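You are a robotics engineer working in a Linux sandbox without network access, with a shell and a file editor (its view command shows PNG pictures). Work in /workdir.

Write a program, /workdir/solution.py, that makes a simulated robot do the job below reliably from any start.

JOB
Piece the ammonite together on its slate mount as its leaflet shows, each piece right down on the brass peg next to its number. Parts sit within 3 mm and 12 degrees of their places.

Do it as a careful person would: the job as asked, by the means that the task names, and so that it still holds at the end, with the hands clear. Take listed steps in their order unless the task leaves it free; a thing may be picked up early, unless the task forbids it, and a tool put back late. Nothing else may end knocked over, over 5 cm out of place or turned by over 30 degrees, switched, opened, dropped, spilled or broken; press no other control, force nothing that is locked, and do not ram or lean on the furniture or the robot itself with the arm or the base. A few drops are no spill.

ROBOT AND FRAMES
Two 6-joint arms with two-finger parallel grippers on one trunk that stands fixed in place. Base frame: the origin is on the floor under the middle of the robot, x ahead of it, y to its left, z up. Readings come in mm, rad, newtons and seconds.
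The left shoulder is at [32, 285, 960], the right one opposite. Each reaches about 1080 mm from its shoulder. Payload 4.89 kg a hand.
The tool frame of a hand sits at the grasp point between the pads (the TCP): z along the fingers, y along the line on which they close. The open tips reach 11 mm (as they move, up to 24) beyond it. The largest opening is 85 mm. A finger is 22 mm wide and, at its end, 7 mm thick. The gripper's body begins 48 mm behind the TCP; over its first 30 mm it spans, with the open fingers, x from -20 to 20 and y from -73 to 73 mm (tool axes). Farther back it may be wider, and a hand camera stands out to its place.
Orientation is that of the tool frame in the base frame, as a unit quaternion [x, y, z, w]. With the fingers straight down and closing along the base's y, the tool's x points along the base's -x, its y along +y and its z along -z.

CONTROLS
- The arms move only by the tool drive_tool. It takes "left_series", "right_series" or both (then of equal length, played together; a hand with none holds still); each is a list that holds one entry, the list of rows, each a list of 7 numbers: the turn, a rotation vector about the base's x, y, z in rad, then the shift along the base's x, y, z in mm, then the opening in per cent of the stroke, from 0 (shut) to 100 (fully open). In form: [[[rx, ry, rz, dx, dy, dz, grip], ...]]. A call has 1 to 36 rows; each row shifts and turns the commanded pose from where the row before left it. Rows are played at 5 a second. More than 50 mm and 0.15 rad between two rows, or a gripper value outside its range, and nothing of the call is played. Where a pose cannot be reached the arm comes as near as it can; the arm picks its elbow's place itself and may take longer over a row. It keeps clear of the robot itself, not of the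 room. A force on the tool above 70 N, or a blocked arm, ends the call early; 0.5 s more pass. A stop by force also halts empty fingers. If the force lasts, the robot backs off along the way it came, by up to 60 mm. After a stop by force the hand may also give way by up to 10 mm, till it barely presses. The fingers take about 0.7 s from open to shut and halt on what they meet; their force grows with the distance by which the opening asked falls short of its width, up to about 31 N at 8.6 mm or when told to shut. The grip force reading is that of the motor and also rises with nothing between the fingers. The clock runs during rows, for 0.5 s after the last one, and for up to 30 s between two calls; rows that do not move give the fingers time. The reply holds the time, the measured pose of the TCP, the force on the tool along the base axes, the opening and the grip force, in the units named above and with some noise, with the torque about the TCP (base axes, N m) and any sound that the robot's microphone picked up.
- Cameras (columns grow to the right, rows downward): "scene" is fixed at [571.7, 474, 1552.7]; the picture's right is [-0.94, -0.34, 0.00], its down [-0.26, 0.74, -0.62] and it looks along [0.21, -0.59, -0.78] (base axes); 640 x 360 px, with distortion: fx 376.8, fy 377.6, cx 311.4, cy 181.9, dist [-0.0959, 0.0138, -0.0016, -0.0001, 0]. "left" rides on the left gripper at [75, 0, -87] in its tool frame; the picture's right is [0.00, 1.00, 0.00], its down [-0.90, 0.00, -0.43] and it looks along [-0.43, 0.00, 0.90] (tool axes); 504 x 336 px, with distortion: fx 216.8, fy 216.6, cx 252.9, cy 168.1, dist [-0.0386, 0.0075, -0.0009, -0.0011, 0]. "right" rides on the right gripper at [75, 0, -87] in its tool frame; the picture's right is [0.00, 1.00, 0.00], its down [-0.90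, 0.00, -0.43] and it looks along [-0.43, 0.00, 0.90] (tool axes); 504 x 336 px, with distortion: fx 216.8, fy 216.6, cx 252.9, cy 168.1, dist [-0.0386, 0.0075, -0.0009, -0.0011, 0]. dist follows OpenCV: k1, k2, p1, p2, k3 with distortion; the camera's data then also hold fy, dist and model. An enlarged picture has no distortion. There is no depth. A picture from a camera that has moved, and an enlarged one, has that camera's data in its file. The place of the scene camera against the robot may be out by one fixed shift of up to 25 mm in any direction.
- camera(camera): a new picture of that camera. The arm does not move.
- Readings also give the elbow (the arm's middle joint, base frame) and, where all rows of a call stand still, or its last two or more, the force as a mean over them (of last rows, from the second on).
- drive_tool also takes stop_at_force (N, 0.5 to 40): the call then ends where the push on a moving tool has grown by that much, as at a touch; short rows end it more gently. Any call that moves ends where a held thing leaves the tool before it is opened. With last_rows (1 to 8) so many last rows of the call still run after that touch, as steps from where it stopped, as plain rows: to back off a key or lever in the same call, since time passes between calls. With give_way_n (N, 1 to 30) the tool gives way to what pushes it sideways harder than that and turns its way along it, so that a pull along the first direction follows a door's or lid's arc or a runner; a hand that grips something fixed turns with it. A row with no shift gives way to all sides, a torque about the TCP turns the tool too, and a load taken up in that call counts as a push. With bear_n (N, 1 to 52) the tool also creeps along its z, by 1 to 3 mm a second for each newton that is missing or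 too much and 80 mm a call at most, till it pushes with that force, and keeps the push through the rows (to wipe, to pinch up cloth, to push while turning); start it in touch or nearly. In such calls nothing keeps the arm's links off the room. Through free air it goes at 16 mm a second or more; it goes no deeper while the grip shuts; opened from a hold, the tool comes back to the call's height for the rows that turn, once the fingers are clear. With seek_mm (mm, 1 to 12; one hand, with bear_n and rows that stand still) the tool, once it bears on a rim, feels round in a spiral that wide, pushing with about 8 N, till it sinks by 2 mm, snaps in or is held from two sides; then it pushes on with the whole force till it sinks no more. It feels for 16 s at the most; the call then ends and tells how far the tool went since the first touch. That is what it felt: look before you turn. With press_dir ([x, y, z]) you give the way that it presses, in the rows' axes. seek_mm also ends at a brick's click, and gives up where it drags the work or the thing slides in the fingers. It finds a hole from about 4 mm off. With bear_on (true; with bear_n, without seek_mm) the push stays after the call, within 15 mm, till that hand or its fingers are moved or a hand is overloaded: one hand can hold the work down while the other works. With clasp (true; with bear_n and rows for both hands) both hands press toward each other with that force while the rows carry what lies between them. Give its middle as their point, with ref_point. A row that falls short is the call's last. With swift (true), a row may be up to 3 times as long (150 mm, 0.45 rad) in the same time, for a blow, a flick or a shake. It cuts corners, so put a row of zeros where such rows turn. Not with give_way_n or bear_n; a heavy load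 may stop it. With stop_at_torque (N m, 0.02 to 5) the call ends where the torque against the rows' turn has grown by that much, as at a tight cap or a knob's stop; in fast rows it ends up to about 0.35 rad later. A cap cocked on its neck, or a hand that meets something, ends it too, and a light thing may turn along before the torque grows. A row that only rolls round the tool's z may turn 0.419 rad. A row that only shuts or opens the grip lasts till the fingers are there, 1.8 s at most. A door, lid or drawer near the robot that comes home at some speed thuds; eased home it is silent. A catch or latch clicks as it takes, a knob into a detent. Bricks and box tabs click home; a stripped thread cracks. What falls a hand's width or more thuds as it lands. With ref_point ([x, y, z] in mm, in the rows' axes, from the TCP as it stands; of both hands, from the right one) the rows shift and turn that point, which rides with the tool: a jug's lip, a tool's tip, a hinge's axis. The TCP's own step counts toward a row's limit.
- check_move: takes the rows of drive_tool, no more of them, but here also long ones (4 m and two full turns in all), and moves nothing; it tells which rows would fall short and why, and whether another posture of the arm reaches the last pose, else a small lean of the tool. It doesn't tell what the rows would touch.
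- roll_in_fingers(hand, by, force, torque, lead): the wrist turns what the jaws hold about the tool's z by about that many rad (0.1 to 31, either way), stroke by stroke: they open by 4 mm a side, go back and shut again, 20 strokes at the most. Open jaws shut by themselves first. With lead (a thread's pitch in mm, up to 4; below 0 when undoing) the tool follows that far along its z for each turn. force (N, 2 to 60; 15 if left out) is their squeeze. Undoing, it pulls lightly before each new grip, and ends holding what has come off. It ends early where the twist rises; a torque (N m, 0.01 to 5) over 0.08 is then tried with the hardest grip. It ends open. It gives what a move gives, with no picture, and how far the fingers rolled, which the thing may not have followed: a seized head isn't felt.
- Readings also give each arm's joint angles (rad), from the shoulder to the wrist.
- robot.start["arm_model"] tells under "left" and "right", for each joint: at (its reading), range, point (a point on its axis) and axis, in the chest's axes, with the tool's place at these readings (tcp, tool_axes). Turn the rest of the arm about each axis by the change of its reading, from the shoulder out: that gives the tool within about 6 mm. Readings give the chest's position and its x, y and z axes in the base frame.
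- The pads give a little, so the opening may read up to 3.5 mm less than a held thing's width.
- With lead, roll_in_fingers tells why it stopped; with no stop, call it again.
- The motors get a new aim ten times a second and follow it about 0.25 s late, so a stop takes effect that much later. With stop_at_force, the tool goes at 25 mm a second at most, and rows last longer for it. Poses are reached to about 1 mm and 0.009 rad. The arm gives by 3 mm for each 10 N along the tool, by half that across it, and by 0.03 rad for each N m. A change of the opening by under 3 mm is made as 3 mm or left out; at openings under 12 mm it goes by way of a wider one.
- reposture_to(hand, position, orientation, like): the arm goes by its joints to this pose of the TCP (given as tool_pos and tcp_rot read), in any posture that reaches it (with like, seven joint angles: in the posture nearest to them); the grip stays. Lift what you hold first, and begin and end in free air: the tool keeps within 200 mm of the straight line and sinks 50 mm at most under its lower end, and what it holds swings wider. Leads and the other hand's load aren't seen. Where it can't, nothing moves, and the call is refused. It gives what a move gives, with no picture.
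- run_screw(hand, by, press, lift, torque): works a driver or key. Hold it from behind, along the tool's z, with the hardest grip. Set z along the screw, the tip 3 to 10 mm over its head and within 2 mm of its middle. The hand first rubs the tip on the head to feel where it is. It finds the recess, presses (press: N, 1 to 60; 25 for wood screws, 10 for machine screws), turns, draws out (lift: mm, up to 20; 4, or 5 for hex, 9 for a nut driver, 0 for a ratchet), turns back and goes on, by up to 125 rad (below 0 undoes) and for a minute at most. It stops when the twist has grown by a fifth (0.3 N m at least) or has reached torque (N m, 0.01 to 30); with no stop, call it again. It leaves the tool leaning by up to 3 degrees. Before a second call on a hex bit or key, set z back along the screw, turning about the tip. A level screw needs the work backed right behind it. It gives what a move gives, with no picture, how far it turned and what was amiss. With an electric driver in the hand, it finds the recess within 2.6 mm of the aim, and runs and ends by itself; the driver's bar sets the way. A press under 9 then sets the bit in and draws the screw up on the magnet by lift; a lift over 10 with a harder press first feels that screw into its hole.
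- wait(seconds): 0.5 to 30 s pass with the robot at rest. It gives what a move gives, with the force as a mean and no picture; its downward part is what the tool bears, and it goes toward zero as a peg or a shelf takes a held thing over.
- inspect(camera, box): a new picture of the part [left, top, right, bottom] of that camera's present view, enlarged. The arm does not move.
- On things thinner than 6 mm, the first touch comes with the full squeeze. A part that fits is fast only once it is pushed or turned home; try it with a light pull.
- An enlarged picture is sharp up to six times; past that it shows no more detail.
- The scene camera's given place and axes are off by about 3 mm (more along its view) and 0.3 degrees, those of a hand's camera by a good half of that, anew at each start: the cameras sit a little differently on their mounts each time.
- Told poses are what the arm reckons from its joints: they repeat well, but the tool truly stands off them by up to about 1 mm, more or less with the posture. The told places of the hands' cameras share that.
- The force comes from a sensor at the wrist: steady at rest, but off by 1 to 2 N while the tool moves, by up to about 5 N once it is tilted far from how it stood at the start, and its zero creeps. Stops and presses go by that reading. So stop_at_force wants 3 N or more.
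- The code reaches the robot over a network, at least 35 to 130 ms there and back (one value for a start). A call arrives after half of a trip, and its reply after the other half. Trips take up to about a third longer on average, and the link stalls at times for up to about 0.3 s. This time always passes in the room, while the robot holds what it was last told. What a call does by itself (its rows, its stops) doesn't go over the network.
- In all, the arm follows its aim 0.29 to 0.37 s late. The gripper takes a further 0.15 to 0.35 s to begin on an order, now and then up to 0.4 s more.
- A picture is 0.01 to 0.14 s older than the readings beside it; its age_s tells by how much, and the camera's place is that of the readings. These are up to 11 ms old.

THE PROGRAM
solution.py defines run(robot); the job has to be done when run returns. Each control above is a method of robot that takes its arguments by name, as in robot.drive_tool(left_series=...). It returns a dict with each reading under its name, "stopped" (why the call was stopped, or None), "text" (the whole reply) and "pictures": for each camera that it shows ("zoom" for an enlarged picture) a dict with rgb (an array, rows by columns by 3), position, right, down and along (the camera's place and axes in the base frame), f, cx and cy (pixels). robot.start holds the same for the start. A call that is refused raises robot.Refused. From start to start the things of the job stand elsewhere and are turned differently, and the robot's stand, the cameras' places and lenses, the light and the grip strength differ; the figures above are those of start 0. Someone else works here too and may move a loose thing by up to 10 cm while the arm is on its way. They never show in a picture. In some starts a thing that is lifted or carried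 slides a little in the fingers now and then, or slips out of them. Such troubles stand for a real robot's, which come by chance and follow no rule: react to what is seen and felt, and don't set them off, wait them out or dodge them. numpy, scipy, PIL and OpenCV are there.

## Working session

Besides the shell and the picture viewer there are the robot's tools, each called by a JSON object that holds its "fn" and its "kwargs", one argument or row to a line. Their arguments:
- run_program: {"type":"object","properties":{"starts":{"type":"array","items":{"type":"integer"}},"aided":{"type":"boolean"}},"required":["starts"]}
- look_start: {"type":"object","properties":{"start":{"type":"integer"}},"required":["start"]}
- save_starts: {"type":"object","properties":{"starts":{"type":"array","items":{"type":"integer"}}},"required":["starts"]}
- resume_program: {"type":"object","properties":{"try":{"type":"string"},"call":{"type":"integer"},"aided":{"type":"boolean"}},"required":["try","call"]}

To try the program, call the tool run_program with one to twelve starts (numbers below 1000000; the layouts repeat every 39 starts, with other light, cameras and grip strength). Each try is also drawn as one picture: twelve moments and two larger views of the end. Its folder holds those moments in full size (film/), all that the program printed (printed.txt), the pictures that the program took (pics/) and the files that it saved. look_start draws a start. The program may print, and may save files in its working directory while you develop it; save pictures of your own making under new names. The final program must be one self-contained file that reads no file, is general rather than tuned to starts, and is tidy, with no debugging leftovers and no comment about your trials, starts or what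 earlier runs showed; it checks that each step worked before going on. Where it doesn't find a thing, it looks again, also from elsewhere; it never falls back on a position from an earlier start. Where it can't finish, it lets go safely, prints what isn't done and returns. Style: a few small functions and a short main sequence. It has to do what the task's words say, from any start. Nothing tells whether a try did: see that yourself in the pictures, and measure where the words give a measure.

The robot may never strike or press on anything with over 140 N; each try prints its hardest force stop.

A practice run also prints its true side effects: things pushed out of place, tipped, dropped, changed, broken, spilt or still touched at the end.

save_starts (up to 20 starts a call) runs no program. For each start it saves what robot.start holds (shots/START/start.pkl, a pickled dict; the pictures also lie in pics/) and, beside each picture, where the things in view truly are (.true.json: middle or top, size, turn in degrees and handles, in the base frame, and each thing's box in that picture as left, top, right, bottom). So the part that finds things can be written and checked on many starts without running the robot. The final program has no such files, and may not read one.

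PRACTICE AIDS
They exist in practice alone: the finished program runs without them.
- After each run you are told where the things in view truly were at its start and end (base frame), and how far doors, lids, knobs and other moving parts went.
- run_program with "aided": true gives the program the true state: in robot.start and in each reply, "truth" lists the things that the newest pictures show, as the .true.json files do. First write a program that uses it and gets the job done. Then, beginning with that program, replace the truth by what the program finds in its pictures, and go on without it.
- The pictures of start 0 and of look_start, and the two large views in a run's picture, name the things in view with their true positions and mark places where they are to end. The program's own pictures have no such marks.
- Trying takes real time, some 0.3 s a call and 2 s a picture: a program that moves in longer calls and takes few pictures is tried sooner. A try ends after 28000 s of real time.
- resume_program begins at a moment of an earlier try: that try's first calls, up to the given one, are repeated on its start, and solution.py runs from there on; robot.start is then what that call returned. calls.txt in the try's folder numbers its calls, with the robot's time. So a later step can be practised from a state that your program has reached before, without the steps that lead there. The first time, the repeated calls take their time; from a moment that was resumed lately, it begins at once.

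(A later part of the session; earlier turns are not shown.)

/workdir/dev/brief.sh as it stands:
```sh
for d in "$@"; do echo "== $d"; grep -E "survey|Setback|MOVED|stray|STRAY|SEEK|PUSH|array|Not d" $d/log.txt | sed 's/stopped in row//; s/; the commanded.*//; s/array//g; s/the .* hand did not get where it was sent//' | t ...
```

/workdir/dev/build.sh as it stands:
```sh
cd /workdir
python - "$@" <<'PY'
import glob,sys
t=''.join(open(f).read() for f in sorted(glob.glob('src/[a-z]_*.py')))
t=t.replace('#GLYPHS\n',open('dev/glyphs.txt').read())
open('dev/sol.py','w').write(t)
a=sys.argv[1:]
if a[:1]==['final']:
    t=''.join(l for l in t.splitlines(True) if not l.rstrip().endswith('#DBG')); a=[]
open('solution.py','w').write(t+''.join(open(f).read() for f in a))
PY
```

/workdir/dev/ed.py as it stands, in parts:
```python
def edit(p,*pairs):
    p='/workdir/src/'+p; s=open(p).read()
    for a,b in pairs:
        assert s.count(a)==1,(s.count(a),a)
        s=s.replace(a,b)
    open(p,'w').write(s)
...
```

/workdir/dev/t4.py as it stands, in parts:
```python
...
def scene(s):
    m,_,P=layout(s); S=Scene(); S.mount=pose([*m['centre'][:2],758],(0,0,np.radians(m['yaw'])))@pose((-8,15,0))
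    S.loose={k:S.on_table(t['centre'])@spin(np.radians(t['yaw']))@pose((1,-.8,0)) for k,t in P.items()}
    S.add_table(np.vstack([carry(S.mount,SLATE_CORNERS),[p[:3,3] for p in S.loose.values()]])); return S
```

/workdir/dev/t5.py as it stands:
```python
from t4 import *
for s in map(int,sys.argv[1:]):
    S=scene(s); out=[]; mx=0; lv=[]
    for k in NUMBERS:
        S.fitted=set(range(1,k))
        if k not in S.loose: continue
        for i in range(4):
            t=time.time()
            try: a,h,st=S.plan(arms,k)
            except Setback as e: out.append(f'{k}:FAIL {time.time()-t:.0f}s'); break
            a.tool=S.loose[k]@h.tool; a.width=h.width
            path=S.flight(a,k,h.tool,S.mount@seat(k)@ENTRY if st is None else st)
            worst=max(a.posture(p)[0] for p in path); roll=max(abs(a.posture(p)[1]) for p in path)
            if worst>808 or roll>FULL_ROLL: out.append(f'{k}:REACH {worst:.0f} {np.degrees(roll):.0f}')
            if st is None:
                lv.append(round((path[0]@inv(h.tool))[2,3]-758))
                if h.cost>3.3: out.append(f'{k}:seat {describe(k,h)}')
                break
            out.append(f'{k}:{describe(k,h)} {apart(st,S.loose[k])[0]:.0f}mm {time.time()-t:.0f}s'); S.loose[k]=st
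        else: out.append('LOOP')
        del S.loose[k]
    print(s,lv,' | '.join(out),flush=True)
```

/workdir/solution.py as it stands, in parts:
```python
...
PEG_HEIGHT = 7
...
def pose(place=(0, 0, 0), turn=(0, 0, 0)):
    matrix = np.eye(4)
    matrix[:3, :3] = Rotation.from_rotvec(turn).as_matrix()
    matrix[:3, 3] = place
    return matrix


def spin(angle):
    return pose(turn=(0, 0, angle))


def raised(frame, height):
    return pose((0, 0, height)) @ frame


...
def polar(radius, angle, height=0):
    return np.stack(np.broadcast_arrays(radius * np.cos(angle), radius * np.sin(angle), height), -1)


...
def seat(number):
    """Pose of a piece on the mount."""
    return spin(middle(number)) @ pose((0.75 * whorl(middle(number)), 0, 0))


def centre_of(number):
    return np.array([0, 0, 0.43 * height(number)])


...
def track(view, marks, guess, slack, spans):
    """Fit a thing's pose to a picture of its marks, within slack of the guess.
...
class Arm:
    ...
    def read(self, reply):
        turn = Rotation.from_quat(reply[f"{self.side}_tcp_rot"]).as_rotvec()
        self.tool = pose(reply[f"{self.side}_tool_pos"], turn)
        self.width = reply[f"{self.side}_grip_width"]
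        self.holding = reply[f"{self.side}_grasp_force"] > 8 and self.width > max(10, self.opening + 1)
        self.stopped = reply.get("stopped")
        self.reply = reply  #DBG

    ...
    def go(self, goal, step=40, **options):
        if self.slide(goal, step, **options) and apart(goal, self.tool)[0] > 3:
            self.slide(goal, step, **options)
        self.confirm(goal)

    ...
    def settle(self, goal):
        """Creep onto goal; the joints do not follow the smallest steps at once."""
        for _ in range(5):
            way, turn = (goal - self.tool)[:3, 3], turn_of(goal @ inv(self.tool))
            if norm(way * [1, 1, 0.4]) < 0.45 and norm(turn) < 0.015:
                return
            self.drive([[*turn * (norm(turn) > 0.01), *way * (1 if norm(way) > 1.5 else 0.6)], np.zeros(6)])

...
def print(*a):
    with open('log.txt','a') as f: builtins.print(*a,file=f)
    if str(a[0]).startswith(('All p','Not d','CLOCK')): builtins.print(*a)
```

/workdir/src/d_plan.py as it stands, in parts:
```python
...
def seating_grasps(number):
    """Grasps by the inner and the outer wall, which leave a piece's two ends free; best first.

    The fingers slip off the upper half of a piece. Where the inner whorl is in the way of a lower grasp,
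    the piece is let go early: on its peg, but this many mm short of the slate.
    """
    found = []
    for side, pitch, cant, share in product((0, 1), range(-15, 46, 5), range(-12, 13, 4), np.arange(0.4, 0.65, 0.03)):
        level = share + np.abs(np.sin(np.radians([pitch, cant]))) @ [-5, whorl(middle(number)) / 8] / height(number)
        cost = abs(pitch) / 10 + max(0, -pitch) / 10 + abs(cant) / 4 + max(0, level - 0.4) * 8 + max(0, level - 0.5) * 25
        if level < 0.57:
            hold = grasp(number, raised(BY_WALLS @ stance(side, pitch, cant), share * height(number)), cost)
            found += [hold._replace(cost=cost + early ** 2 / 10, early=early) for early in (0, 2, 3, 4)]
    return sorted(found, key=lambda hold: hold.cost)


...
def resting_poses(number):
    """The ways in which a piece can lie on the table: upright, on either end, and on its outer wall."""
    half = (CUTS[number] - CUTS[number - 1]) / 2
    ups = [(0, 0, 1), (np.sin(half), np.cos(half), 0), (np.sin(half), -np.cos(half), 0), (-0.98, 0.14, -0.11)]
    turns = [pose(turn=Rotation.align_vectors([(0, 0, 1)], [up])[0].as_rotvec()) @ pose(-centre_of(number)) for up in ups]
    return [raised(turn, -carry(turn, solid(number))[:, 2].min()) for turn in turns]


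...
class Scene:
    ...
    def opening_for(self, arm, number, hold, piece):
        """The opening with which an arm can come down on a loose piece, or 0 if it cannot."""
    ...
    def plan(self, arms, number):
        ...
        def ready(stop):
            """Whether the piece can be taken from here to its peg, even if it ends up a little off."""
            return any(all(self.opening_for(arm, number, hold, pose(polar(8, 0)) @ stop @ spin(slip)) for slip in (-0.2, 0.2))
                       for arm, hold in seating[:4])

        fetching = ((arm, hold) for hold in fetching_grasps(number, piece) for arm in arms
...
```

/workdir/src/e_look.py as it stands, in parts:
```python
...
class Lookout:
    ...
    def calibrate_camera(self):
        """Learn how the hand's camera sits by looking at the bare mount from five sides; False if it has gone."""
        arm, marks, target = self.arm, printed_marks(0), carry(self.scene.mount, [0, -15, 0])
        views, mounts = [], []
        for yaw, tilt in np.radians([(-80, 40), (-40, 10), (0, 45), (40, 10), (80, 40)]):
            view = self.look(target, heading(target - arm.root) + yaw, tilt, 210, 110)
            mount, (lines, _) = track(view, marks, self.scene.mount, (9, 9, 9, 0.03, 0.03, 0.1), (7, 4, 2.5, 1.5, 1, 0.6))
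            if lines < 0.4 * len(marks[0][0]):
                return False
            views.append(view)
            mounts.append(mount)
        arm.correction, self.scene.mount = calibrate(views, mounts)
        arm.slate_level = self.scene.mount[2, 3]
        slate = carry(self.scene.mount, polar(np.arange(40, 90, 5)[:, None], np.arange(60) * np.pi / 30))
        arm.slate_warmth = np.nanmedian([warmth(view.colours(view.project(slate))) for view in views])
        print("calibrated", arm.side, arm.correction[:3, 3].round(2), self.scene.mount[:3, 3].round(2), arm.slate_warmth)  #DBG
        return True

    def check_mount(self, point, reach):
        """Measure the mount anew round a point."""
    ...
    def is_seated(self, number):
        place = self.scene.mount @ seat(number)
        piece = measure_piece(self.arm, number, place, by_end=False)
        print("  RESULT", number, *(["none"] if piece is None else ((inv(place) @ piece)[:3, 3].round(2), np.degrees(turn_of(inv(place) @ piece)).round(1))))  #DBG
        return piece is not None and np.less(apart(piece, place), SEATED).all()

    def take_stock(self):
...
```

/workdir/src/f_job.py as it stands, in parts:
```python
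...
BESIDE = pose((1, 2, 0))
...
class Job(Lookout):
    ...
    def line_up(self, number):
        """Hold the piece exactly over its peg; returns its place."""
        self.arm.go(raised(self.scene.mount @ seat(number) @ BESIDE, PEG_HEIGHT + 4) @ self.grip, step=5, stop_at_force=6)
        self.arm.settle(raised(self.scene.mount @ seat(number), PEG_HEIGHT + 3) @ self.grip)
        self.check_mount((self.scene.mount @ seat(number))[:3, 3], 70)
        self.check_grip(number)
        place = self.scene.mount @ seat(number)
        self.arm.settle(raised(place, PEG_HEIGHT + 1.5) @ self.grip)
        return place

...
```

```bash
cd /workdir; bash dev/brief.sh runs/019_start7 runs/019_start22; tail -30 runs/019_start7/log.txt | cut -c1-200; tail -22 runs/019_start22/log.txt | cut -c1-200
```

```text
== runs/019_start7
survey [1, 2, 3, 4, 5, 6, 7, 8, 9, 10, 11, 12, 13, 14]
 SEEK [ 1.58 1.11 -0.68] [-0.9, 0.1, 2.1] 3 (left hand): it sank and bears again, or is held from two sides; t
plan 4 left 5.0(p40 c0 y-6 l0.42 e0 w26) (([943., 248., 741.]), ([0., 0., 1.])) 270.7
 MOVED 4 [ 2. -0. -0.]
plan 4 left 6.0(p50 c0 y-6 l0.42 e0 w26) (([943., 248., 743.]), ([0., 0., 1.])) 283.1
 MOVED 4 [ 0. -0. -0.]
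plan 4 left 6.1(p30 c0 y-96 l0.35 e0 w33) (([923., 208., 741.]), ([0., 0., 1.])) 286.8
 PUSH [-0.59 -0.68 5.47] [-0.9, 0.8, 1.1] 5 (left hand): the force on the tool changed by as much
 SEEK [-1.03 -0.7 0.24] [-0.4, 0.5, 1.6] 3 (left hand): it sank and bears again, or is held from two sides; th
plan 6 right 2.6(p20 c0 y174 l0.31 e0 w30) (([ 923., -212., 740.]), ([0., 0., 1.])) 430.9
 SEEK [0.23 0.99 0.49] [-1.5, 0.2, 1.1] 3 (left hand): it sank and bears again, or is held from two sides; the
plan 9 right 0.0(p-0 c0 y-6 l0.19 e0 w38) (([ 743., -112., 758.]), ([0., 0., 1.])) 614.5
 SEEK [0.45 0.13 2.62] [-3.0, 11.0, -4.0] None
 SEEK [2. 0.33 0.28] [-1.2, 1.1, 2.6] 3 (left hand): it sank and bears again, or is held from two sides; the c
== runs/019_start22
survey [1, 2, 3, 4, 5, 6, 7, 8, 9, 10, 11, 12, 13, 14]
 SEEK [ 0.48 1.91 -0.3 ] [-0.1, 0.5, 1.0] 3 (left hand): it sank and bears again, or is held from two sides; t
Setback: : 35 (right hand): the held thing left the tool
 PUSH [ 0.78 0.86 -0.19] [-5.7, -5.0, 3.0] None
 SEEK [-1.49 0.55 0.5 ] [-1.6, -0.9, 1.4] 3 (left hand): it sank and bears again, or is held from two sides; t
 SEEK [1.32 1.72 1.08] [-1.0, -1.4, 1.5] 3 (left hand): it sank and bears again, or is held from two sides; th
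 MOVED 13 [-1. 0. 2.]
plan 14 left 1.9(p-0 c0 y174 l0.52 e2 w52) None 927.8
  exact [ 0.1  0.  -0.5] [734.5 163.  740.6] [ 0.1 -0.4  0. ]
  gripped 50.4 52 True [0.2, 0.1, 0.5] None
  in hand [ 0.47 -0.02  0.04] [-0.1  0.2 -0.9] 50.4 [-0.7, -0.4, -1.7]
  carry at 67 31 [735. 163. 746.] [783. -84. 759.]
  in hand [-0.03 -0.05 -0.03] [-0.   0.  -0.1] 50.4 [-0.3, 0.1, -1.6]
  mount [ 22 105] [ 0.35 -0.73 -0.57]
  mount [ 0 77] [-0.14  0.2   0.  ]
  in hand [ 0.06  0.24 -0.14] [ 0.2 -0.1 -0. ] 50.4 [-0.6, -0.5, -1.3]
  down [ 0.45 -0.41  0.26] [-2.4, -1.6, -0.4] None
  in hand [-0.01 -0.65  0.33] [-0.5 -0.   0.3] 50.4 [-2.4, -1.6, -0.4]
  let go at [-0.22 -0.9   0.7 ]
  RESULT 14 [ 0.06 -0.45  0.43] [-0.3 -0.2 -0.3]
  mount [ 22 205] [-0.08 -0.7   0.  ]
  RESULT 1 [-0.98 -0.28  1.03] [-0.1  0.9  1.2]
  RESULT 2 [-0.59 -0.09  0.63] [-0.1  0.3  2.9]
  RESULT 3 [-0.85 -0.08  1.18] [-0.3  0.9 -1.2]
  RESULT 4 [-0.48  0.32  1.01] [-0.4  0.2  0.4]
  RESULT 5 [0.55 0.26 1.48] [-0.2 -0.5 -0.4]
  RESULT 6 [-0.52 -0.19  0.48] [-0.2  0.4  0.1]
  RESULT 7 [ 0.02 -0.64  1.61] [0.1 0.2 0.2]
  RESULT 8 [-0.42 -0.46  1.26] [ 0.   0.  -0.3]
  RESULT 9 [-0.71 -0.48 -0.07] [-0.3  0.4 -0.6]
  RESULT 10 [-0.29  0.29 -0.08] [-0.  -0.1 -0.3]
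  RESULT 11 [-0.8  -0.03  1.24] [-0.1  0.2 -2. ]
  RESULT 12 [0.66 0.64 0.87] [ 0.1 -1.3  0.2]
  RESULT 13 [-0.1  0.7  1.6] [ 0.1 -1.1 -0.4]
  RESULT 14 [ 0.32 -0.05  1.05] [ 0.1 -1.2 -0.2]
All pieces are on their pegs.
CLOCK 990.1
  in hand [ 0.01 -0.16  0.22] [ 0.  -0.   0.1] 50.4 [-0.9, -1.4, -1.3]
  down [ 0.63 -0.1   0.39] [-2.7, -0.2, 2.6] None
  in hand [ 0.12 -0.12 -0.08] [-0.2 -0.2  0.2] 50.4 [-2.7, -0.2, 2.6]
  let go at [-0.29 -0.58  0.47]
  RESULT 14 [-0.31 -0.8   0.37] [-0.4 -0.2  0.2]
  mount [  0 194] [-0.01 -0.26 -0.  ]
  RESULT 1 [-0.68 -0.39  1.49] [-0.4  0.5 -1.7]
  RESULT 2 [-0.7  -0.17  0.71] [-0.2  0.3 -0. ]
  RESULT 3 [-0.75 -0.49  0.38] [-0.3  0.9 -0.1]
  RESULT 4 [-0.58  0.18  0.57] [-0.2  0.3 -0. ]
  RESULT 5 [0.28 0.39 0.67] [ 0.  -0.7 -0.2]
  RESULT 6 [ 0.39 -0.29 -0.08] [-0.6 -0.4 -0.4]
  RESULT 7 [0.14 0.08 0.73] [0.3 0.1 0.3]
  RESULT 8 [-0.59  0.02  1.12] [ 0.2 -0.3 -0.2]
  RESULT 9 [-0.24 -0.37  0.27] [-0.2  0.3 -0.2]
  RESULT 10 [ 0.64 -0.5   0.29] [-0.2 -0.5 -0.1]
  RESULT 11 [-0.07 -0.38  1.47] [-0.4 -0.  -0.5]
  RESULT 12 [ 0.41 -0.28 -0.04] [-0.3 -0.6 -0.5]
  RESULT 13 [-0.26  0.02  1.09] [ 0.  -0.7 -0.2]
  RESULT 14 [ 0.37 -0.15  0.72] [ 0.1 -1.1  0.3]
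All pieces are on their pegs.
CLOCK 943.6
```

View /workdir/runs/019_start7/film.png

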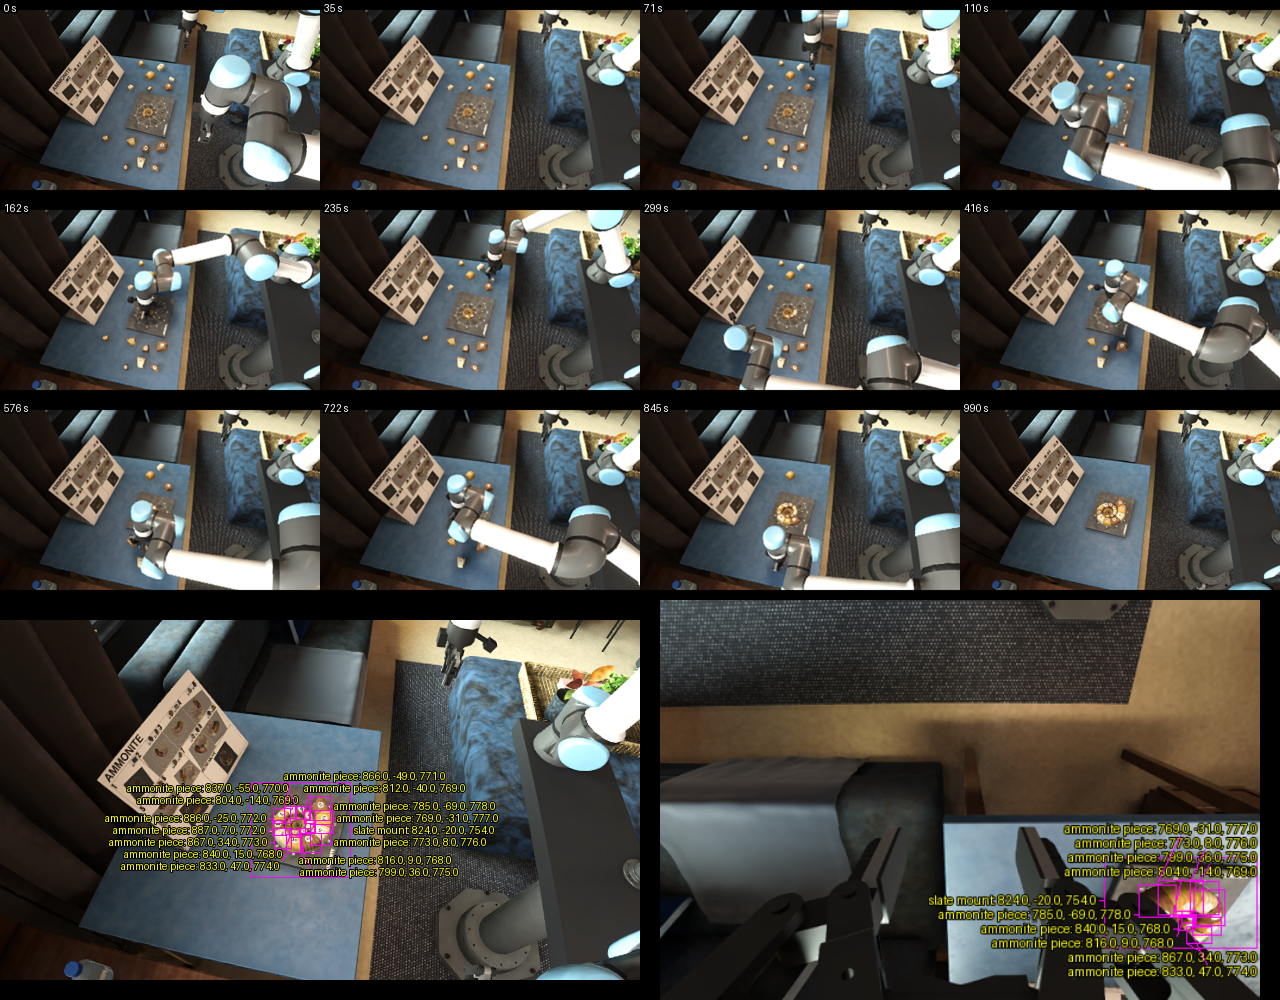

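```bash
cd /workdir; grep -n "" runs/019_start7/log.txt | sed -n '/plan 4 left 5.0/,/RESULT 4/p' | cut -c1-200; echo; grep -n -B12 -A10 "SEEK \[0.45" runs/019_start7/log.txt | cut -c1-220; grep -n "DBG" src/*.py | cut -c1-200
```

```text
45:plan 4 left 5.0(p40 c0 y-6 l0.42 e0 w26) (array([943., 248., 741.]), array([0., 0., 1.])) 270.7
46:  MOVED 4 [ 2. -0. -0.]
47:plan 4 left 6.0(p50 c0 y-6 l0.42 e0 w26) (array([943., 248., 743.]), array([0., 0., 1.])) 283.1
48:  MOVED 4 [ 0. -0. -0.]
49:plan 4 left 6.1(p30 c0 y-96 l0.35 e0 w33) (array([923., 208., 741.]), array([0., 0., 1.])) 286.8
50:  gripped 31.9 33 True [0.3, 0.7, 0.9] None
51:  carry at 21 11 [1031.  171.  749.] [923. 208. 741.]
52:  set down [ 0.3 -0.   1.7] stopped in row 6 (left hand): the force on the tool changed 
53:plan 4 left 0.2(p-0 c0 y174 l0.43 e0 w26) None 327.0
54:  exact [ 0.1  1.  -1. ] [924.3 207.9 740.5] [ 0.3 -0.1  0. ]
55:  gripped 25.6 26 True [-0.5, -0.1, 0.6] None
56:  in hand [ 0.55 -0.2   0.32] [ 0.2 -0.4 -1.2] 25.6 [-0.4, 0.4, -0.2]
57:  carry at 43 37 [924. 207. 746.] [810. -55. 759.]
58:  in hand [ 0.04 -0.07  0.02] [-0.1 -0.1  0.3] 25.6 [-0.1, -0.3, -0.2]
59:  mount [260 134] [ 0.33 -0.92 -0.83]
60:  mount [241 130] [-0.11  0.17  0.05]
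61:  in hand [-0.08 -0.52  0.39] [-0.6  0.1 -0.1] 25.6 [0.1, -0.7, -0.1]
62:  down [ 0.51 -0.51  0.82] [-1.0, -0.2, 4.7] None
63:  in hand [ 0.08  0.37 -0.31] [ 0.3 -0.1  0.2] 25.6 [-1.0, -0.2, 4.7]
64:  let go at [-0.37  0.13  0.08]
65:  RESULT 4 [-0.42  0.41  0.21] [0.1 0.3 0.6]

132-  carry at 39 17 [ 834. -380.  746.] [ 743. -112.  758.]
133-  set down [-0.   0.5 -0.3] stopped in row 8 (right hand): the force on the tool changed
134-plan 9 left 2.3(p-0 c0 y174 l0.49 e4 w38) None 656.9
135-  exact [ 0.4 -0.3  0.4] [ 744.1 -112.5  758.3] [-0.3 -0.3  0. ]
136-  gripped 37.2 38 True [-0.8, 0.7, 1.0] None
137-  in hand [ 0.66  0.15 -0.24] [ 0.1 -0.1 -0.9] 37.2 [0.0, 0.1, -1.2]
138-  carry at 35 49 [ 744. -112.  763.] [865.  48. 758.]
139-  in hand [-0.01  0.13 -0.11] [ 0.1 -0.  -0. ] 37.2 [-0.7, 0.4, -0.9]
140-  mount [50 68] [ 0.27 -0.01 -0.01]
141-  mount [ 34 126] [-0.09 -0.14  0.03]
142-  in hand [-0.02 -0.23  0.14] [-0.2 -0.1 -0.1] 37.2 [-0.2, 0.7, -0.6]
143-  down [0.29 0.66 6.02] [-1.2, 1.3, 0.7] stopped in row 5 (left hand): the force on the tool changed by as much
144:  SEEK [0.45 0.13 2.62] [-3.0, 11.0, -4.0] None
145-  in hand [ 0.14  1.06 -1.01] [ 2.8 -0.5 -0.6] 36.8 [-3.0, 11.0, -4.0]
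146-  let go at [-0.65 -0.95  1.24]
147-  RESULT 9 [-0.65 -0.6  -0.38] [ 0.   0.4 -0.7]
148-plan 10 left 2.3(p-0 c0 y174 l0.49 e4 w40) None 735.0
149-  exact [ 0.   0.8 -1. ] [890.6 164.6 740.1] [ 0.2  0.1 -0. ]
150-  gripped 38.9 40 True [-0.7, -0.1, 1.2] None
151-  in hand [ 0.32 -0.45 -0.68] [ 0.1  0.1 -0.9] 38.9 [-0.9, 0.2, -0.5]
152-  carry at 42 37 [891. 164. 746.] [823.  55. 758.]
153-  in hand [ 0.03  0.04 -0.11] [-0.1 -0.   0.1] 38.9 [-0.7, 1.0, -0.6]
154-  mount [68 63] [ 0.26 -0.49 -0.01]
src/b_stray.py:64:    print("  outline", [(round(misfit(g)), round(np.degrees(apart(g, found[0])[1]))) for g in found])  #DBG
src/c_arm.py:44:        self.reply = reply  #DBG
src/e_look.py:46:                print("mount", mount[:3, 3].round(1), found, [len(m[0]) for m in marks])  #DBG
src/e_look.py:67:        print("calibrated", arm.side, arm.correction[:3, 3].round(2), self.scene.mount[:3, 3].round(2), arm.slate_warmth)  #DBG
src/e_look.py:75:            print("  mount", np.array(found), (carry(mount @ inv(self.scene.mount), point) - point).round(2))  #DBG
src/e_look.py:109:        print("survey", sorted(self.scene.loose))  #DBG
src/e_look.py:132:            print("  stray", number, centre.round(), round(score, 2), len(views))  #DBG
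src/e_look.py:138:            print("  STRAY", number, self.scene.loose[number][:3, 3].round(), "up", self.scene.loose[number][2, :3].round(2))  #DBG
src/e_look.py:156:        print("  RESULT", number, *(["none"] if piece is None else ((inv(place) @ piece)[:3, 3].round(2), np.degrees(turn_of(inv(place) @ piece)).round(1))))  #DBG
src/f_job.py:27:            print("  MOVED", number, None if piece is None else (piece - expected)[:3, 3].round())  #DBG
src/f_job.py:33:                print("  MOVED LATE", number, None if exact is None else (exact - piece)[:3, 3].round())  #DBG
src/f_job.py:36:            print("  exact", (inv(piece) @ exact)[:3, 3].round(1), exact[:3, 3].round(1), np.degrees(lean_of(exact)).round(1))  #DBG
src/f_job.py:48:            print("plan", number, arm.side, describe(number, hold), None if stop is None else (stop[:3, 3].round(), stop[2, :3].round(1)), self.arm.reply["clock"])  #DBG
src/f_job.py:64:        print("  gripped", arm.width, hold.width, arm.holding, arm.reply[arm.side + "_force"], str(arm.stopped)[:60])  #DBG
src/f_job.py:76:        change = inv(self.held_pose()) @ piece  #DBG
src/f_job.py:77:        print("  in hand", change[:3, 3].round(2), np.degrees(turn_of(change)).round(1), self.arm.width, self.arm.reply[self.arm.side + "_force"])  #DBG
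src/f_job.py:84:        print("  carry at", round((path[0] @ inv(self.grip))[2, 3] - 740), len(path), self.held_pose()[:3, 3].round(), goal[:3, 3].round())  #DBG
src/f_job.py:101:        print("  set down", (self.held_pose() - stop)[:3, 3].round(1), str(self.arm.stopped)[:60])  #DBG
src/f_job.py:119:        print("  down", (inv(place) @ self.held_pose())[:3, 3].round(2), arm.reply[arm.side + "_force"], str(arm.stopped)[:70])  #DBG
src/f_job.py:125:            print("  SEEK", (inv(place) @ self.held_pose())[:3, 3].round(2), arm.reply[arm.side + "_force"], str(arm.stopped)[:90])  #DBG
src/f_job.py:128:            print("  PUSH", (inv(place) @ self.held_pose())[:3, 3].round(2), arm.reply[arm.side + "_force"], str(arm.stopped)[:70])  #DBG
src/f_job.py:130:        print("  let go at", offset.round(2))  #DBG
src/f_job.py:194:def describe(number, hold):  #DBG
src/f_job.py:195:    tip = carry(hold.tool, [0, 0, fingertip(hold.width)])  #DBG
src/f_job.py:196:    angles = np.degrees([np.arctan2(hold.tool[2, 0], -hold.tool[2, 2]), np.arcsin(hold.tool[2, 1]), heading(hold.tool[:3, 1])])  #DBG
src/f_job.py:197:    return "%.1f(p%.0f c%.0f y%.0f l%.2f e%d w%d)" % (hold.cost, *angles, tip[2] / height(number), hold.early, hold.width)  #DBG
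src/f_job.py:198:#DBG
src/f_job.py:199:#DBG
src/f_job.py:210:    print("CLOCK", job.arm.reply["clock"])  #DBG
```

```bash
cd /workdir; bash dev/build.sh final; python -c "import solution; print('ok')"; python -m pyflakes solution.py 2>&1 | head; grep -n -E "DBG|open\(|truth|pickle|print\(|start [0-9]|trial run|earlier" solution.py; awk 'length>120{print FILENAME": "FNR": "length}' solution.py; wc -l solution.py
python - <<'E'
import ast,re
t=open('/workdir/solution.py').read()
tree=ast.parse(t)
names=set()
for n in ast.walk(tree):
    if isinstance(n,(ast.FunctionDef,ast.ClassDef)): names.add(n.name)
    if isinstance(n,(ast.Import,ast.ImportFrom)):
        for a in n.names: names.add(a.asname or a.name)
for n in tree.body:
    if isinstance(n,ast.Assign):
        for x in n.targets:
            if isinstance(x,ast.Name): names.add(x.id)
for n in sorted(names):
    if len(re.findall(r'\b'+n+r'\b',t))<2: print('unused',n)
print(sorted(((n.end_lineno-n.lineno+1,n.name) for n in ast.walk(tree) if isinstance(n,ast.FunctionDef)),reverse=True)[:8])
print('triple blank', '\n\n\n\n' in t)
for a in sorted(set(re.findall(r'self\.(\w+) =',t))):
    if len(re.findall(r'\.'+a+r'\b',t))<2: print('attr unused',a)
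E
```

```text
ok
python3.13: No module named pyflakes
1317:                print(f"Setback: {setback}")
1326:        print("All pieces are on their pegs.")
1328:        print(f"Not done ({trouble}); pieces not fitted: {job.scene.missing()}")
solution.py: 690: 121
solution.py: 722: 122
solution.py: 919: 126
solution.py: 1029: 122
solution.py: 1238: 122
1330 solution.py
[(23, 'track'), (23, 'fit_outline'), (22, 'plan'), (19, 'fetching_grasps'), (18, 'sight'), (18, 'read_labels'), (18, 'assemble'), (17, 'take_stock')]
triple blank False
```

```bash
cd /workdir/dev; cat ed.py; python - <<'E'
from ed import edit
edit('d_plan.py',
("""        cost = abs(pitch) / 10 + max(0, -pitch) / 10 + abs(cant) / 4 + max(0, level - 0.4) * 8 + max(0, level - 0.5) * 25
""","""        cost = (abs(pitch) / 10 + max(0, -pitch) / 10 + abs(cant) / 4
                + max(0, level - 0.4) * 8 + max(0, level - 0.5) * 25)
"""),
("""    turns = [pose(turn=Rotation.align_vectors([(0, 0, 1)], [up])[0].as_rotvec()) @ pose(-centre_of(number)) for up in ups]
""","""    turns = [pose(turn=Rotation.align_vectors([(0, 0, 1)], [up])[0].as_rotvec()) @ pose(-centre_of(number))
             for up in ups]
"""),
("""            return any(all(self.opening_for(arm, number, hold, pose(polar(8, 0)) @ stop @ spin(slip)) for slip in (-0.2, 0.2))
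                       for arm, hold in seating[:4])
""","""            askew = [pose(polar(8, 0)) @ stop @ spin(slip) for slip in (-0.2, 0.2)]
            return any(all(self.opening_for(arm, number, hold, end) for end in askew) for arm, hold in seating[:4])
"""))
edit('e_look.py',
("""            mount, (lines, _) = track(view, marks, self.scene.mount, (9, 9, 9, 0.03, 0.03, 0.1), (7, 4, 2.5, 1.5, 1, 0.6))
""","""            mount, (lines, _) = track(view, marks, self.scene.mount, (9, 9, 9, 0.03, 0.03, 0.1),
                                      (7, 4, 2.5, 1.5, 1, 0.6))
"""))
edit('f_job.py',
("""        self.arm.go(raised(self.scene.mount @ seat(number) @ BESIDE, PEG_HEIGHT + 4) @ self.grip, step=5, stop_at_force=6)
        self.arm.settle(raised(self.scene.mount @ seat(number), PEG_HEIGHT + 3) @ self.grip)
        self.check_mount((self.scene.mount @ seat(number))[:3, 3], 70)
""","""        place = self.scene.mount @ seat(number)
        self.arm.go(raised(place @ BESIDE, PEG_HEIGHT + 4) @ self.grip, step=5, stop_at_force=6)
        self.arm.settle(raised(place, PEG_HEIGHT + 3) @ self.grip)
        self.check_mount(place[:3, 3], 70)
"""))
E
cd /workdir; bash dev/build.sh final; python -c "import solution; print('ok')"; awk 'length>120{print FILENAME": "FNR": "length}' solution.py; tail -15 solution.py; grep -n -A10 "def line_up" solution.py; export OMP_NUM_THREADS=1 OPENBLAS_NUM_THREADS=1; timeout 500 python dev/t5.py 7 | tail -20; md5sum solution.py
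```

```text
def edit(p,*pairs):
    p='/workdir/src/'+p; s=open(p).read()
    for a,b in pairs:
        assert s.count(a)==1,(s.count(a),a)
        s=s.replace(a,b)
    open(p,'w').write(s)
def swap(p,first,last,new):
    p='/workdir/src/'+p; s=open(p).read(); a=s.index(first); b=s.index(last,a) if last else len(s)
    open(p,'w').write(s[:a]+new+s[b:])
ok
            except Setback as setback:
                print(f"Setback: {setback}")
                in_doubt = True


def run(robot):
    job = Job(robot)
    try:
        job.survey()
        job.assemble()
        print("All pieces are on their pegs.")
    except (Setback, GivingUp, robot.Refused) as trouble:
        print(f"Not done ({trouble}); pieces not fitted: {job.scene.missing()}")
        job.let_go()
    job.arm.park()
1239:    def line_up(self, number):
1240-        """Hold the piece exactly over its peg; returns its place."""
1241-        place = self.scene.mount @ seat(number)
1242-        self.arm.go(raised(place @ BESIDE, PEG_HEIGHT + 4) @ self.grip, step=5, stop_at_force=6)
1243-        self.arm.settle(raised(place, PEG_HEIGHT + 3) @ self.grip)
1244-        self.check_mount(place[:3, 3], 70)
1245-        self.check_grip(number)
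1246-        place = self.scene.mount @ seat(number)
1247-        self.arm.settle(raised(place, PEG_HEIGHT + 1.5) @ self.grip)
1248-        return place
1249-
7 [15, 15, 21, 21, 33, 15, 36, 15, 15, 15, 15, 42, 15, 48] 4:6.1(p30 c0 y-96 l0.35 e0 w33) 113mm 2s | 6:2.6(p20 c0 y174 l0.31 e0 w30) 77mm 1s | 7:REACH 809 132 | 9:0.0(p-0 c0 y174 l0.19 e0 w38) 284mm 4s
a95c06dfcae2e4d45c62f9a153994a19  solution.py
```

{"fn": "run_program", "kwargs": {
  "starts": [29,30,31,32]
}}

```text
start 29: the program ran to its end; ended at 1001 s after 577 calls; force stops 0; side effects: none; picture: runs/020_start29/film.png
truly, at the start (base frame, mm): slate mount middle [813.0, -122.0, 754.0], turned -90.0 degrees; ammonite piece middle [793.0, -308.0, 750.0], turned 129.0 degrees; ammonite piece middle [776.0, 152.0, 750.0], turned -163.0 degrees; ammonite piece middle [779.0, -374.0, 751.0], turned 123.0 degrees; ammonite piece middle [978.0, -8.0, 751.0], turned -171.0 degrees; ammonite piece middle [747.0, 269.0, 752.0], turned 54.0 degrees; ammonite piece middle [913.0, -317.0, 753.0], turned -169.0 degrees; ammonite piece middle [1119.0, -393.0, 754.0], turned -45.0 degrees; ammonite piece middle [826.0, 45.0, 754.0], turned -150.0 degrees; ammonite piece middle [861.0, -427.0, 755.0], turned 149.0 degrees; ammonite piece middle [900.0, 91.0, 756.0], turned -132.0 degrees; ammonite piece middle [696.0, -322.0, 757.0], turned -110.0 degrees; ammonite piece middle [834.0, 187.0, 758.0], turned 179.0 degrees; ammonite piece middle [988.0, -196.0, 759.0], turned -177.0 degrees; ammonite piece middle [689.0, 149.0, 760.0], turned 94.0 degrees
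truly, at the end (base frame, mm): slate mount middle [813.0, -122.0, 754.0], turned -90.0 degrees; ammonite piece middle [825.0, -85.0, 768.0], turned 88.0 degrees; ammonite piece middle [803.0, -93.0, 768.0], turned 139.0 degrees; ammonite piece middle [793.0, -118.0, 769.0], turned -176.0 degrees; ammonite piece middle [802.0, -143.0, 769.0], turned -131.0 degrees; ammonite piece middle [829.0, -155.0, 770.0], turned -90.0 degrees; ammonite piece middle [857.0, -147.0, 771.0], turned -49.0 degrees; ammonite piece middle [874.0, -121.0, 772.0], turned -10.0 degrees; ammonite piece middle [873.0, -89.0, 772.0], turned 27.0 degrees; ammonite piece middle [851.0, -63.0, 773.0], turned 63.0 degrees; ammonite piece middle [817.0, -55.0, 774.0], turned 99.0 degrees; ammonite piece middle [783.0, -68.0, 775.0], turned 133.0 degrees; ammonite piece middle [760.0, -98.0, 776.0], turned 165.0 degrees; ammonite piece middle [759.0, -137.0, 777.0], turned -163.0 degrees; ammonite piece middle [778.0, -174.0, 778.0], turned -130.0 degrees
Setback: the right hand did not get where it was sent: stopped in row 21 (right hand): the held thing left the tool; the commanded pose is now the measured one
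All pieces are on their pegs.

start 30: the program ran to its end; ended at 864 s after 525 calls; force stops 0; side effects: none; picture: runs/020_start30/film.png
truly, at the start (base frame, mm): slate mount middle [795.0, 10.0, 754.0], turned -90.0 degrees; ammonite piece middle [765.0, -178.0, 750.0], turned 0.0 degrees; ammonite piece middle [838.0, 290.0, 750.0], turned -140.0 degrees; ammonite piece middle [654.0, -339.0, 751.0], turned -15.0 degrees; ammonite piece middle [919.0, 223.0, 751.0], turned -153.0 degrees; ammonite piece middle [685.0, 276.0, 752.0], turned 178.0 degrees; ammonite piece middle [824.0, -173.0, 753.0], turned 137.0 degrees; ammonite piece middle [836.0, -248.0, 754.0], turned -35.0 degrees; ammonite piece middle [789.0, 208.0, 754.0], turned 87.0 degrees; ammonite piece middle [748.0, -308.0, 755.0], turned -177.0 degrees; ammonite piece middle [855.0, 202.0, 756.0], turned 152.0 degrees; ammonite piece middle [656.0, -177.0, 757.0], turned 92.0 degrees; ammonite piece middle [750.0, 338.0, 758.0], turned -152.0 degrees; ammonite piece middle [954.0, -182.0, 759.0], turned -159.0 degrees; ammonite piece middle [659.0, 195.0, 760.0], turned -65.0 degrees
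truly, at the end (base frame, mm): slate mount middle [795.0, 10.0, 754.0], turned -90.0 degrees; ammonite piece middle [807.0, 47.0, 768.0], turned 87.0 degrees; ammonite piece middle [785.0, 38.0, 768.0], turned 139.0 degrees; ammonite piece middle [774.0, 14.0, 769.0], turned -176.0 degrees; ammonite piece middle [784.0, -11.0, 769.0], turned -131.0 degrees; ammonite piece middle [811.0, -23.0, 770.0], turned -89.0 degrees; ammonite piece middle [839.0, -16.0, 771.0], turned -49.0 degrees; ammonite piece middle [856.0, 11.0, 772.0], turned -10.0 degrees; ammonite piece middle [855.0, 43.0, 772.0], turned 27.0 degrees; ammonite piece middle [833.0, 68.0, 773.0], turned 63.0 degrees; ammonite piece middle [799.0, 78.0, 774.0], turned 99.0 degrees; ammonite piece middle [765.0, 64.0, 775.0], turned 132.0 degrees; ammonite piece middle [742.0, 34.0, 776.0], turned 165.0 degrees; ammonite piece middle [740.0, -5.0, 777.0], turned -163.0 degrees; ammonite piece middle [760.0, -42.0, 778.0], turned -130.0 degrees
Setback: the right hand did not get where it was sent: stopped in row 21 (right hand): the held thing left the tool; the commanded pose is now the measured one
All pieces are on their pegs.

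start 31: the program ran to its end; ended at 2597 s after 1382 calls; force stops 0; side effects: none; picture: runs/020_start31/film.png
truly, at the start (base frame, mm): slate mount middle [835.0, 68.0, 754.0], turned -98.0 degrees; ammonite piece middle [711.0, -140.0, 750.0], turned 179.0 degrees; ammonite piece middle [913.0, 378.0, 750.0], turned 152.0 degrees; ammonite piece middle [734.0, -242.0, 751.0], turned 175.0 degrees; ammonite piece middle [931.0, 276.0, 751.0], turned -159.0 degrees; ammonite piece middle [782.0, 348.0, 752.0], turned 0.0 degrees; ammonite piece middle [843.0, -158.0, 753.0], turned -168.0 degrees; ammonite piece middle [980.0, -328.0, 754.0], turned 88.0 degrees; ammonite piece middle [772.0, 282.0, 754.0], turned -29.0 degrees; ammonite piece middle [824.0, -260.0, 755.0], turned 160.0 degrees; ammonite piece middle [858.0, 283.0, 756.0], turned 175.0 degrees; ammonite piece middle [659.0, 53.0, 757.0], turned 170.0 degrees; ammonite piece middle [678.0, 332.0, 758.0], turned -43.0 degrees; ammonite piece middle [903.0, -235.0, 759.0], turned 172.0 degrees; ammonite piece middle [644.0, 238.0, 760.0], turned 54.0 degrees
truly, at the end (base frame, mm): slate mount middle [835.0, 68.0, 754.0], turned -98.0 degrees; ammonite piece middle [852.0, 102.0, 768.0], turned 86.0 degrees; ammonite piece middle [829.0, 97.0, 768.0], turned 135.0 degrees; ammonite piece middle [816.0, 74.0, 769.0], turned 177.0 degrees; ammonite piece middle [822.0, 48.0, 769.0], turned -139.0 degrees; ammonite piece middle [845.0, 32.0, 770.0], turned -95.0 degrees; ammonite piece middle [875.0, 36.0, 771.0], turned -57.0 degrees; ammonite piece middle [896.0, 59.0, 772.0], turned -18.0 degrees; ammonite piece middle [899.0, 91.0, 772.0], turned 19.0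 degrees; ammonite piece middle [880.0, 120.0, 773.0], turned 56.0 degrees; ammonite piece middle [848.0, 133.0, 774.0], turned 91.0 degrees; ammonite piece middle [812.0, 125.0, 775.0], turned 125.0 degrees; ammonite piece middle [786.0, 99.0, 776.0], turned 158.0 degrees; ammonite piece middle [779.0, 60.0, 777.0], turned -171.0 degrees; ammonite piece middle [792.0, 21.0, 778.0], turned -138.0 degrees
All pieces are on their pegs.

start 32: the program ran to its end; ended at 921 s after 541 calls; force stops 0; side effects: none; picture: runs/020_start32/film.png
truly, at the start (base frame, mm): slate mount middle [863.0, 21.0, 754.0], turned -96.0 degrees; ammonite piece middle [813.0, -177.0, 750.0], turned -144.0 degrees; ammonite piece middle [907.0, 249.0, 750.0], turned -180.0 degrees; ammonite piece middle [781.0, -246.0, 751.0], turned -154.0 degrees; ammonite piece middle [992.0, 231.0, 751.0], turned -106.0 degrees; ammonite piece middle [684.0, 350.0, 752.0], turned 17.0 degrees; ammonite piece middle [874.0, -155.0, 753.0], turned 39.0 degrees; ammonite piece middle [1101.0, -276.0, 754.0], turned 146.0 degrees; ammonite piece middle [784.0, 225.0, 754.0], turned -154.0 degrees; ammonite piece middle [877.0, -314.0, 755.0], turned 179.0 degrees; ammonite piece middle [907.0, 197.0, 756.0], turned -175.0 degrees; ammonite piece middle [703.0, -236.0, 757.0], turned -118.0 degrees; ammonite piece middle [826.0, 345.0, 758.0], turned -133.0 degrees; ammonite piece middle [957.0, -185.0, 759.0], turned -156.0 degrees; ammonite piece middle [675.0, 167.0, 760.0], turned -21.0 degrees
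truly, at the end (base frame, mm): slate mount middle [863.0, 21.0, 754.0], turned -96.0 degrees; ammonite piece middle [878.0, 56.0, 768.0], turned 81.0 degrees; ammonite piece middle [855.0, 50.0, 768.0], turned 134.0 degrees; ammonite piece middle [843.0, 27.0, 769.0], turned 176.0 degrees; ammonite piece middle [851.0, 1.0, 769.0], turned -137.0 degrees; ammonite piece middle [875.0, -14.0, 770.0], turned -97.0 degrees; ammonite piece middle [904.0, -9.0, 771.0], turned -55.0 degrees; ammonite piece middle [924.0, 15.0, 772.0], turned -16.0 degrees; ammonite piece middle [925.0, 47.0, 772.0], turned 21.0 degrees; ammonite piece middle [906.0, 75.0, 773.0], turned 57.0 degrees; ammonite piece middle [873.0, 87.0, 774.0], turned 93.0 degrees; ammonite piece middle [838.0, 78.0, 775.0], turned 127.0 degrees; ammonite piece middle [812.0, 50.0, 776.0], turned 160.0 degrees; ammonite piece middle [807.0, 12.0, 777.0], turned -169.0 degrees; ammonite piece middle [823.0, -28.0, 778.0], turned -136.0 degrees
All pieces are on their pegs.
```

```bash
cd /workdir; md5sum solution.py; ls runs | tail -6; ls runs/020_start31; wc -l runs/020_start31/calls.txt; head -5 runs/020_start31/calls.txt | cut -c1-250; cat runs/020_start31/printed.txt | cut -c1-200; ls runs/020_start31/pics | wc -l; ls runs/020_start31/pics | head
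```

```text
a95c06dfcae2e4d45c62f9a153994a19  solution.py
019_start22
019_start7
020_start29
020_start30
020_start31
020_start32
calls.txt
film
film.png
pics
printed.txt
solution.py
1382 runs/020_start31/calls.txt
1 1.3 s drive_tool
2 3.7 s drive_tool
3 5.0 s drive_tool
4 6.8 s drive_tool
5 10.7 s drive_tool
All pieces are on their pegs.
1020
000_left.json
000_left.png
000_right.json
000_right.png
000_scene.json
000_scene.png
007_zoom.json
007_zoom.png
010_zoom.json
010_zoom.png
```

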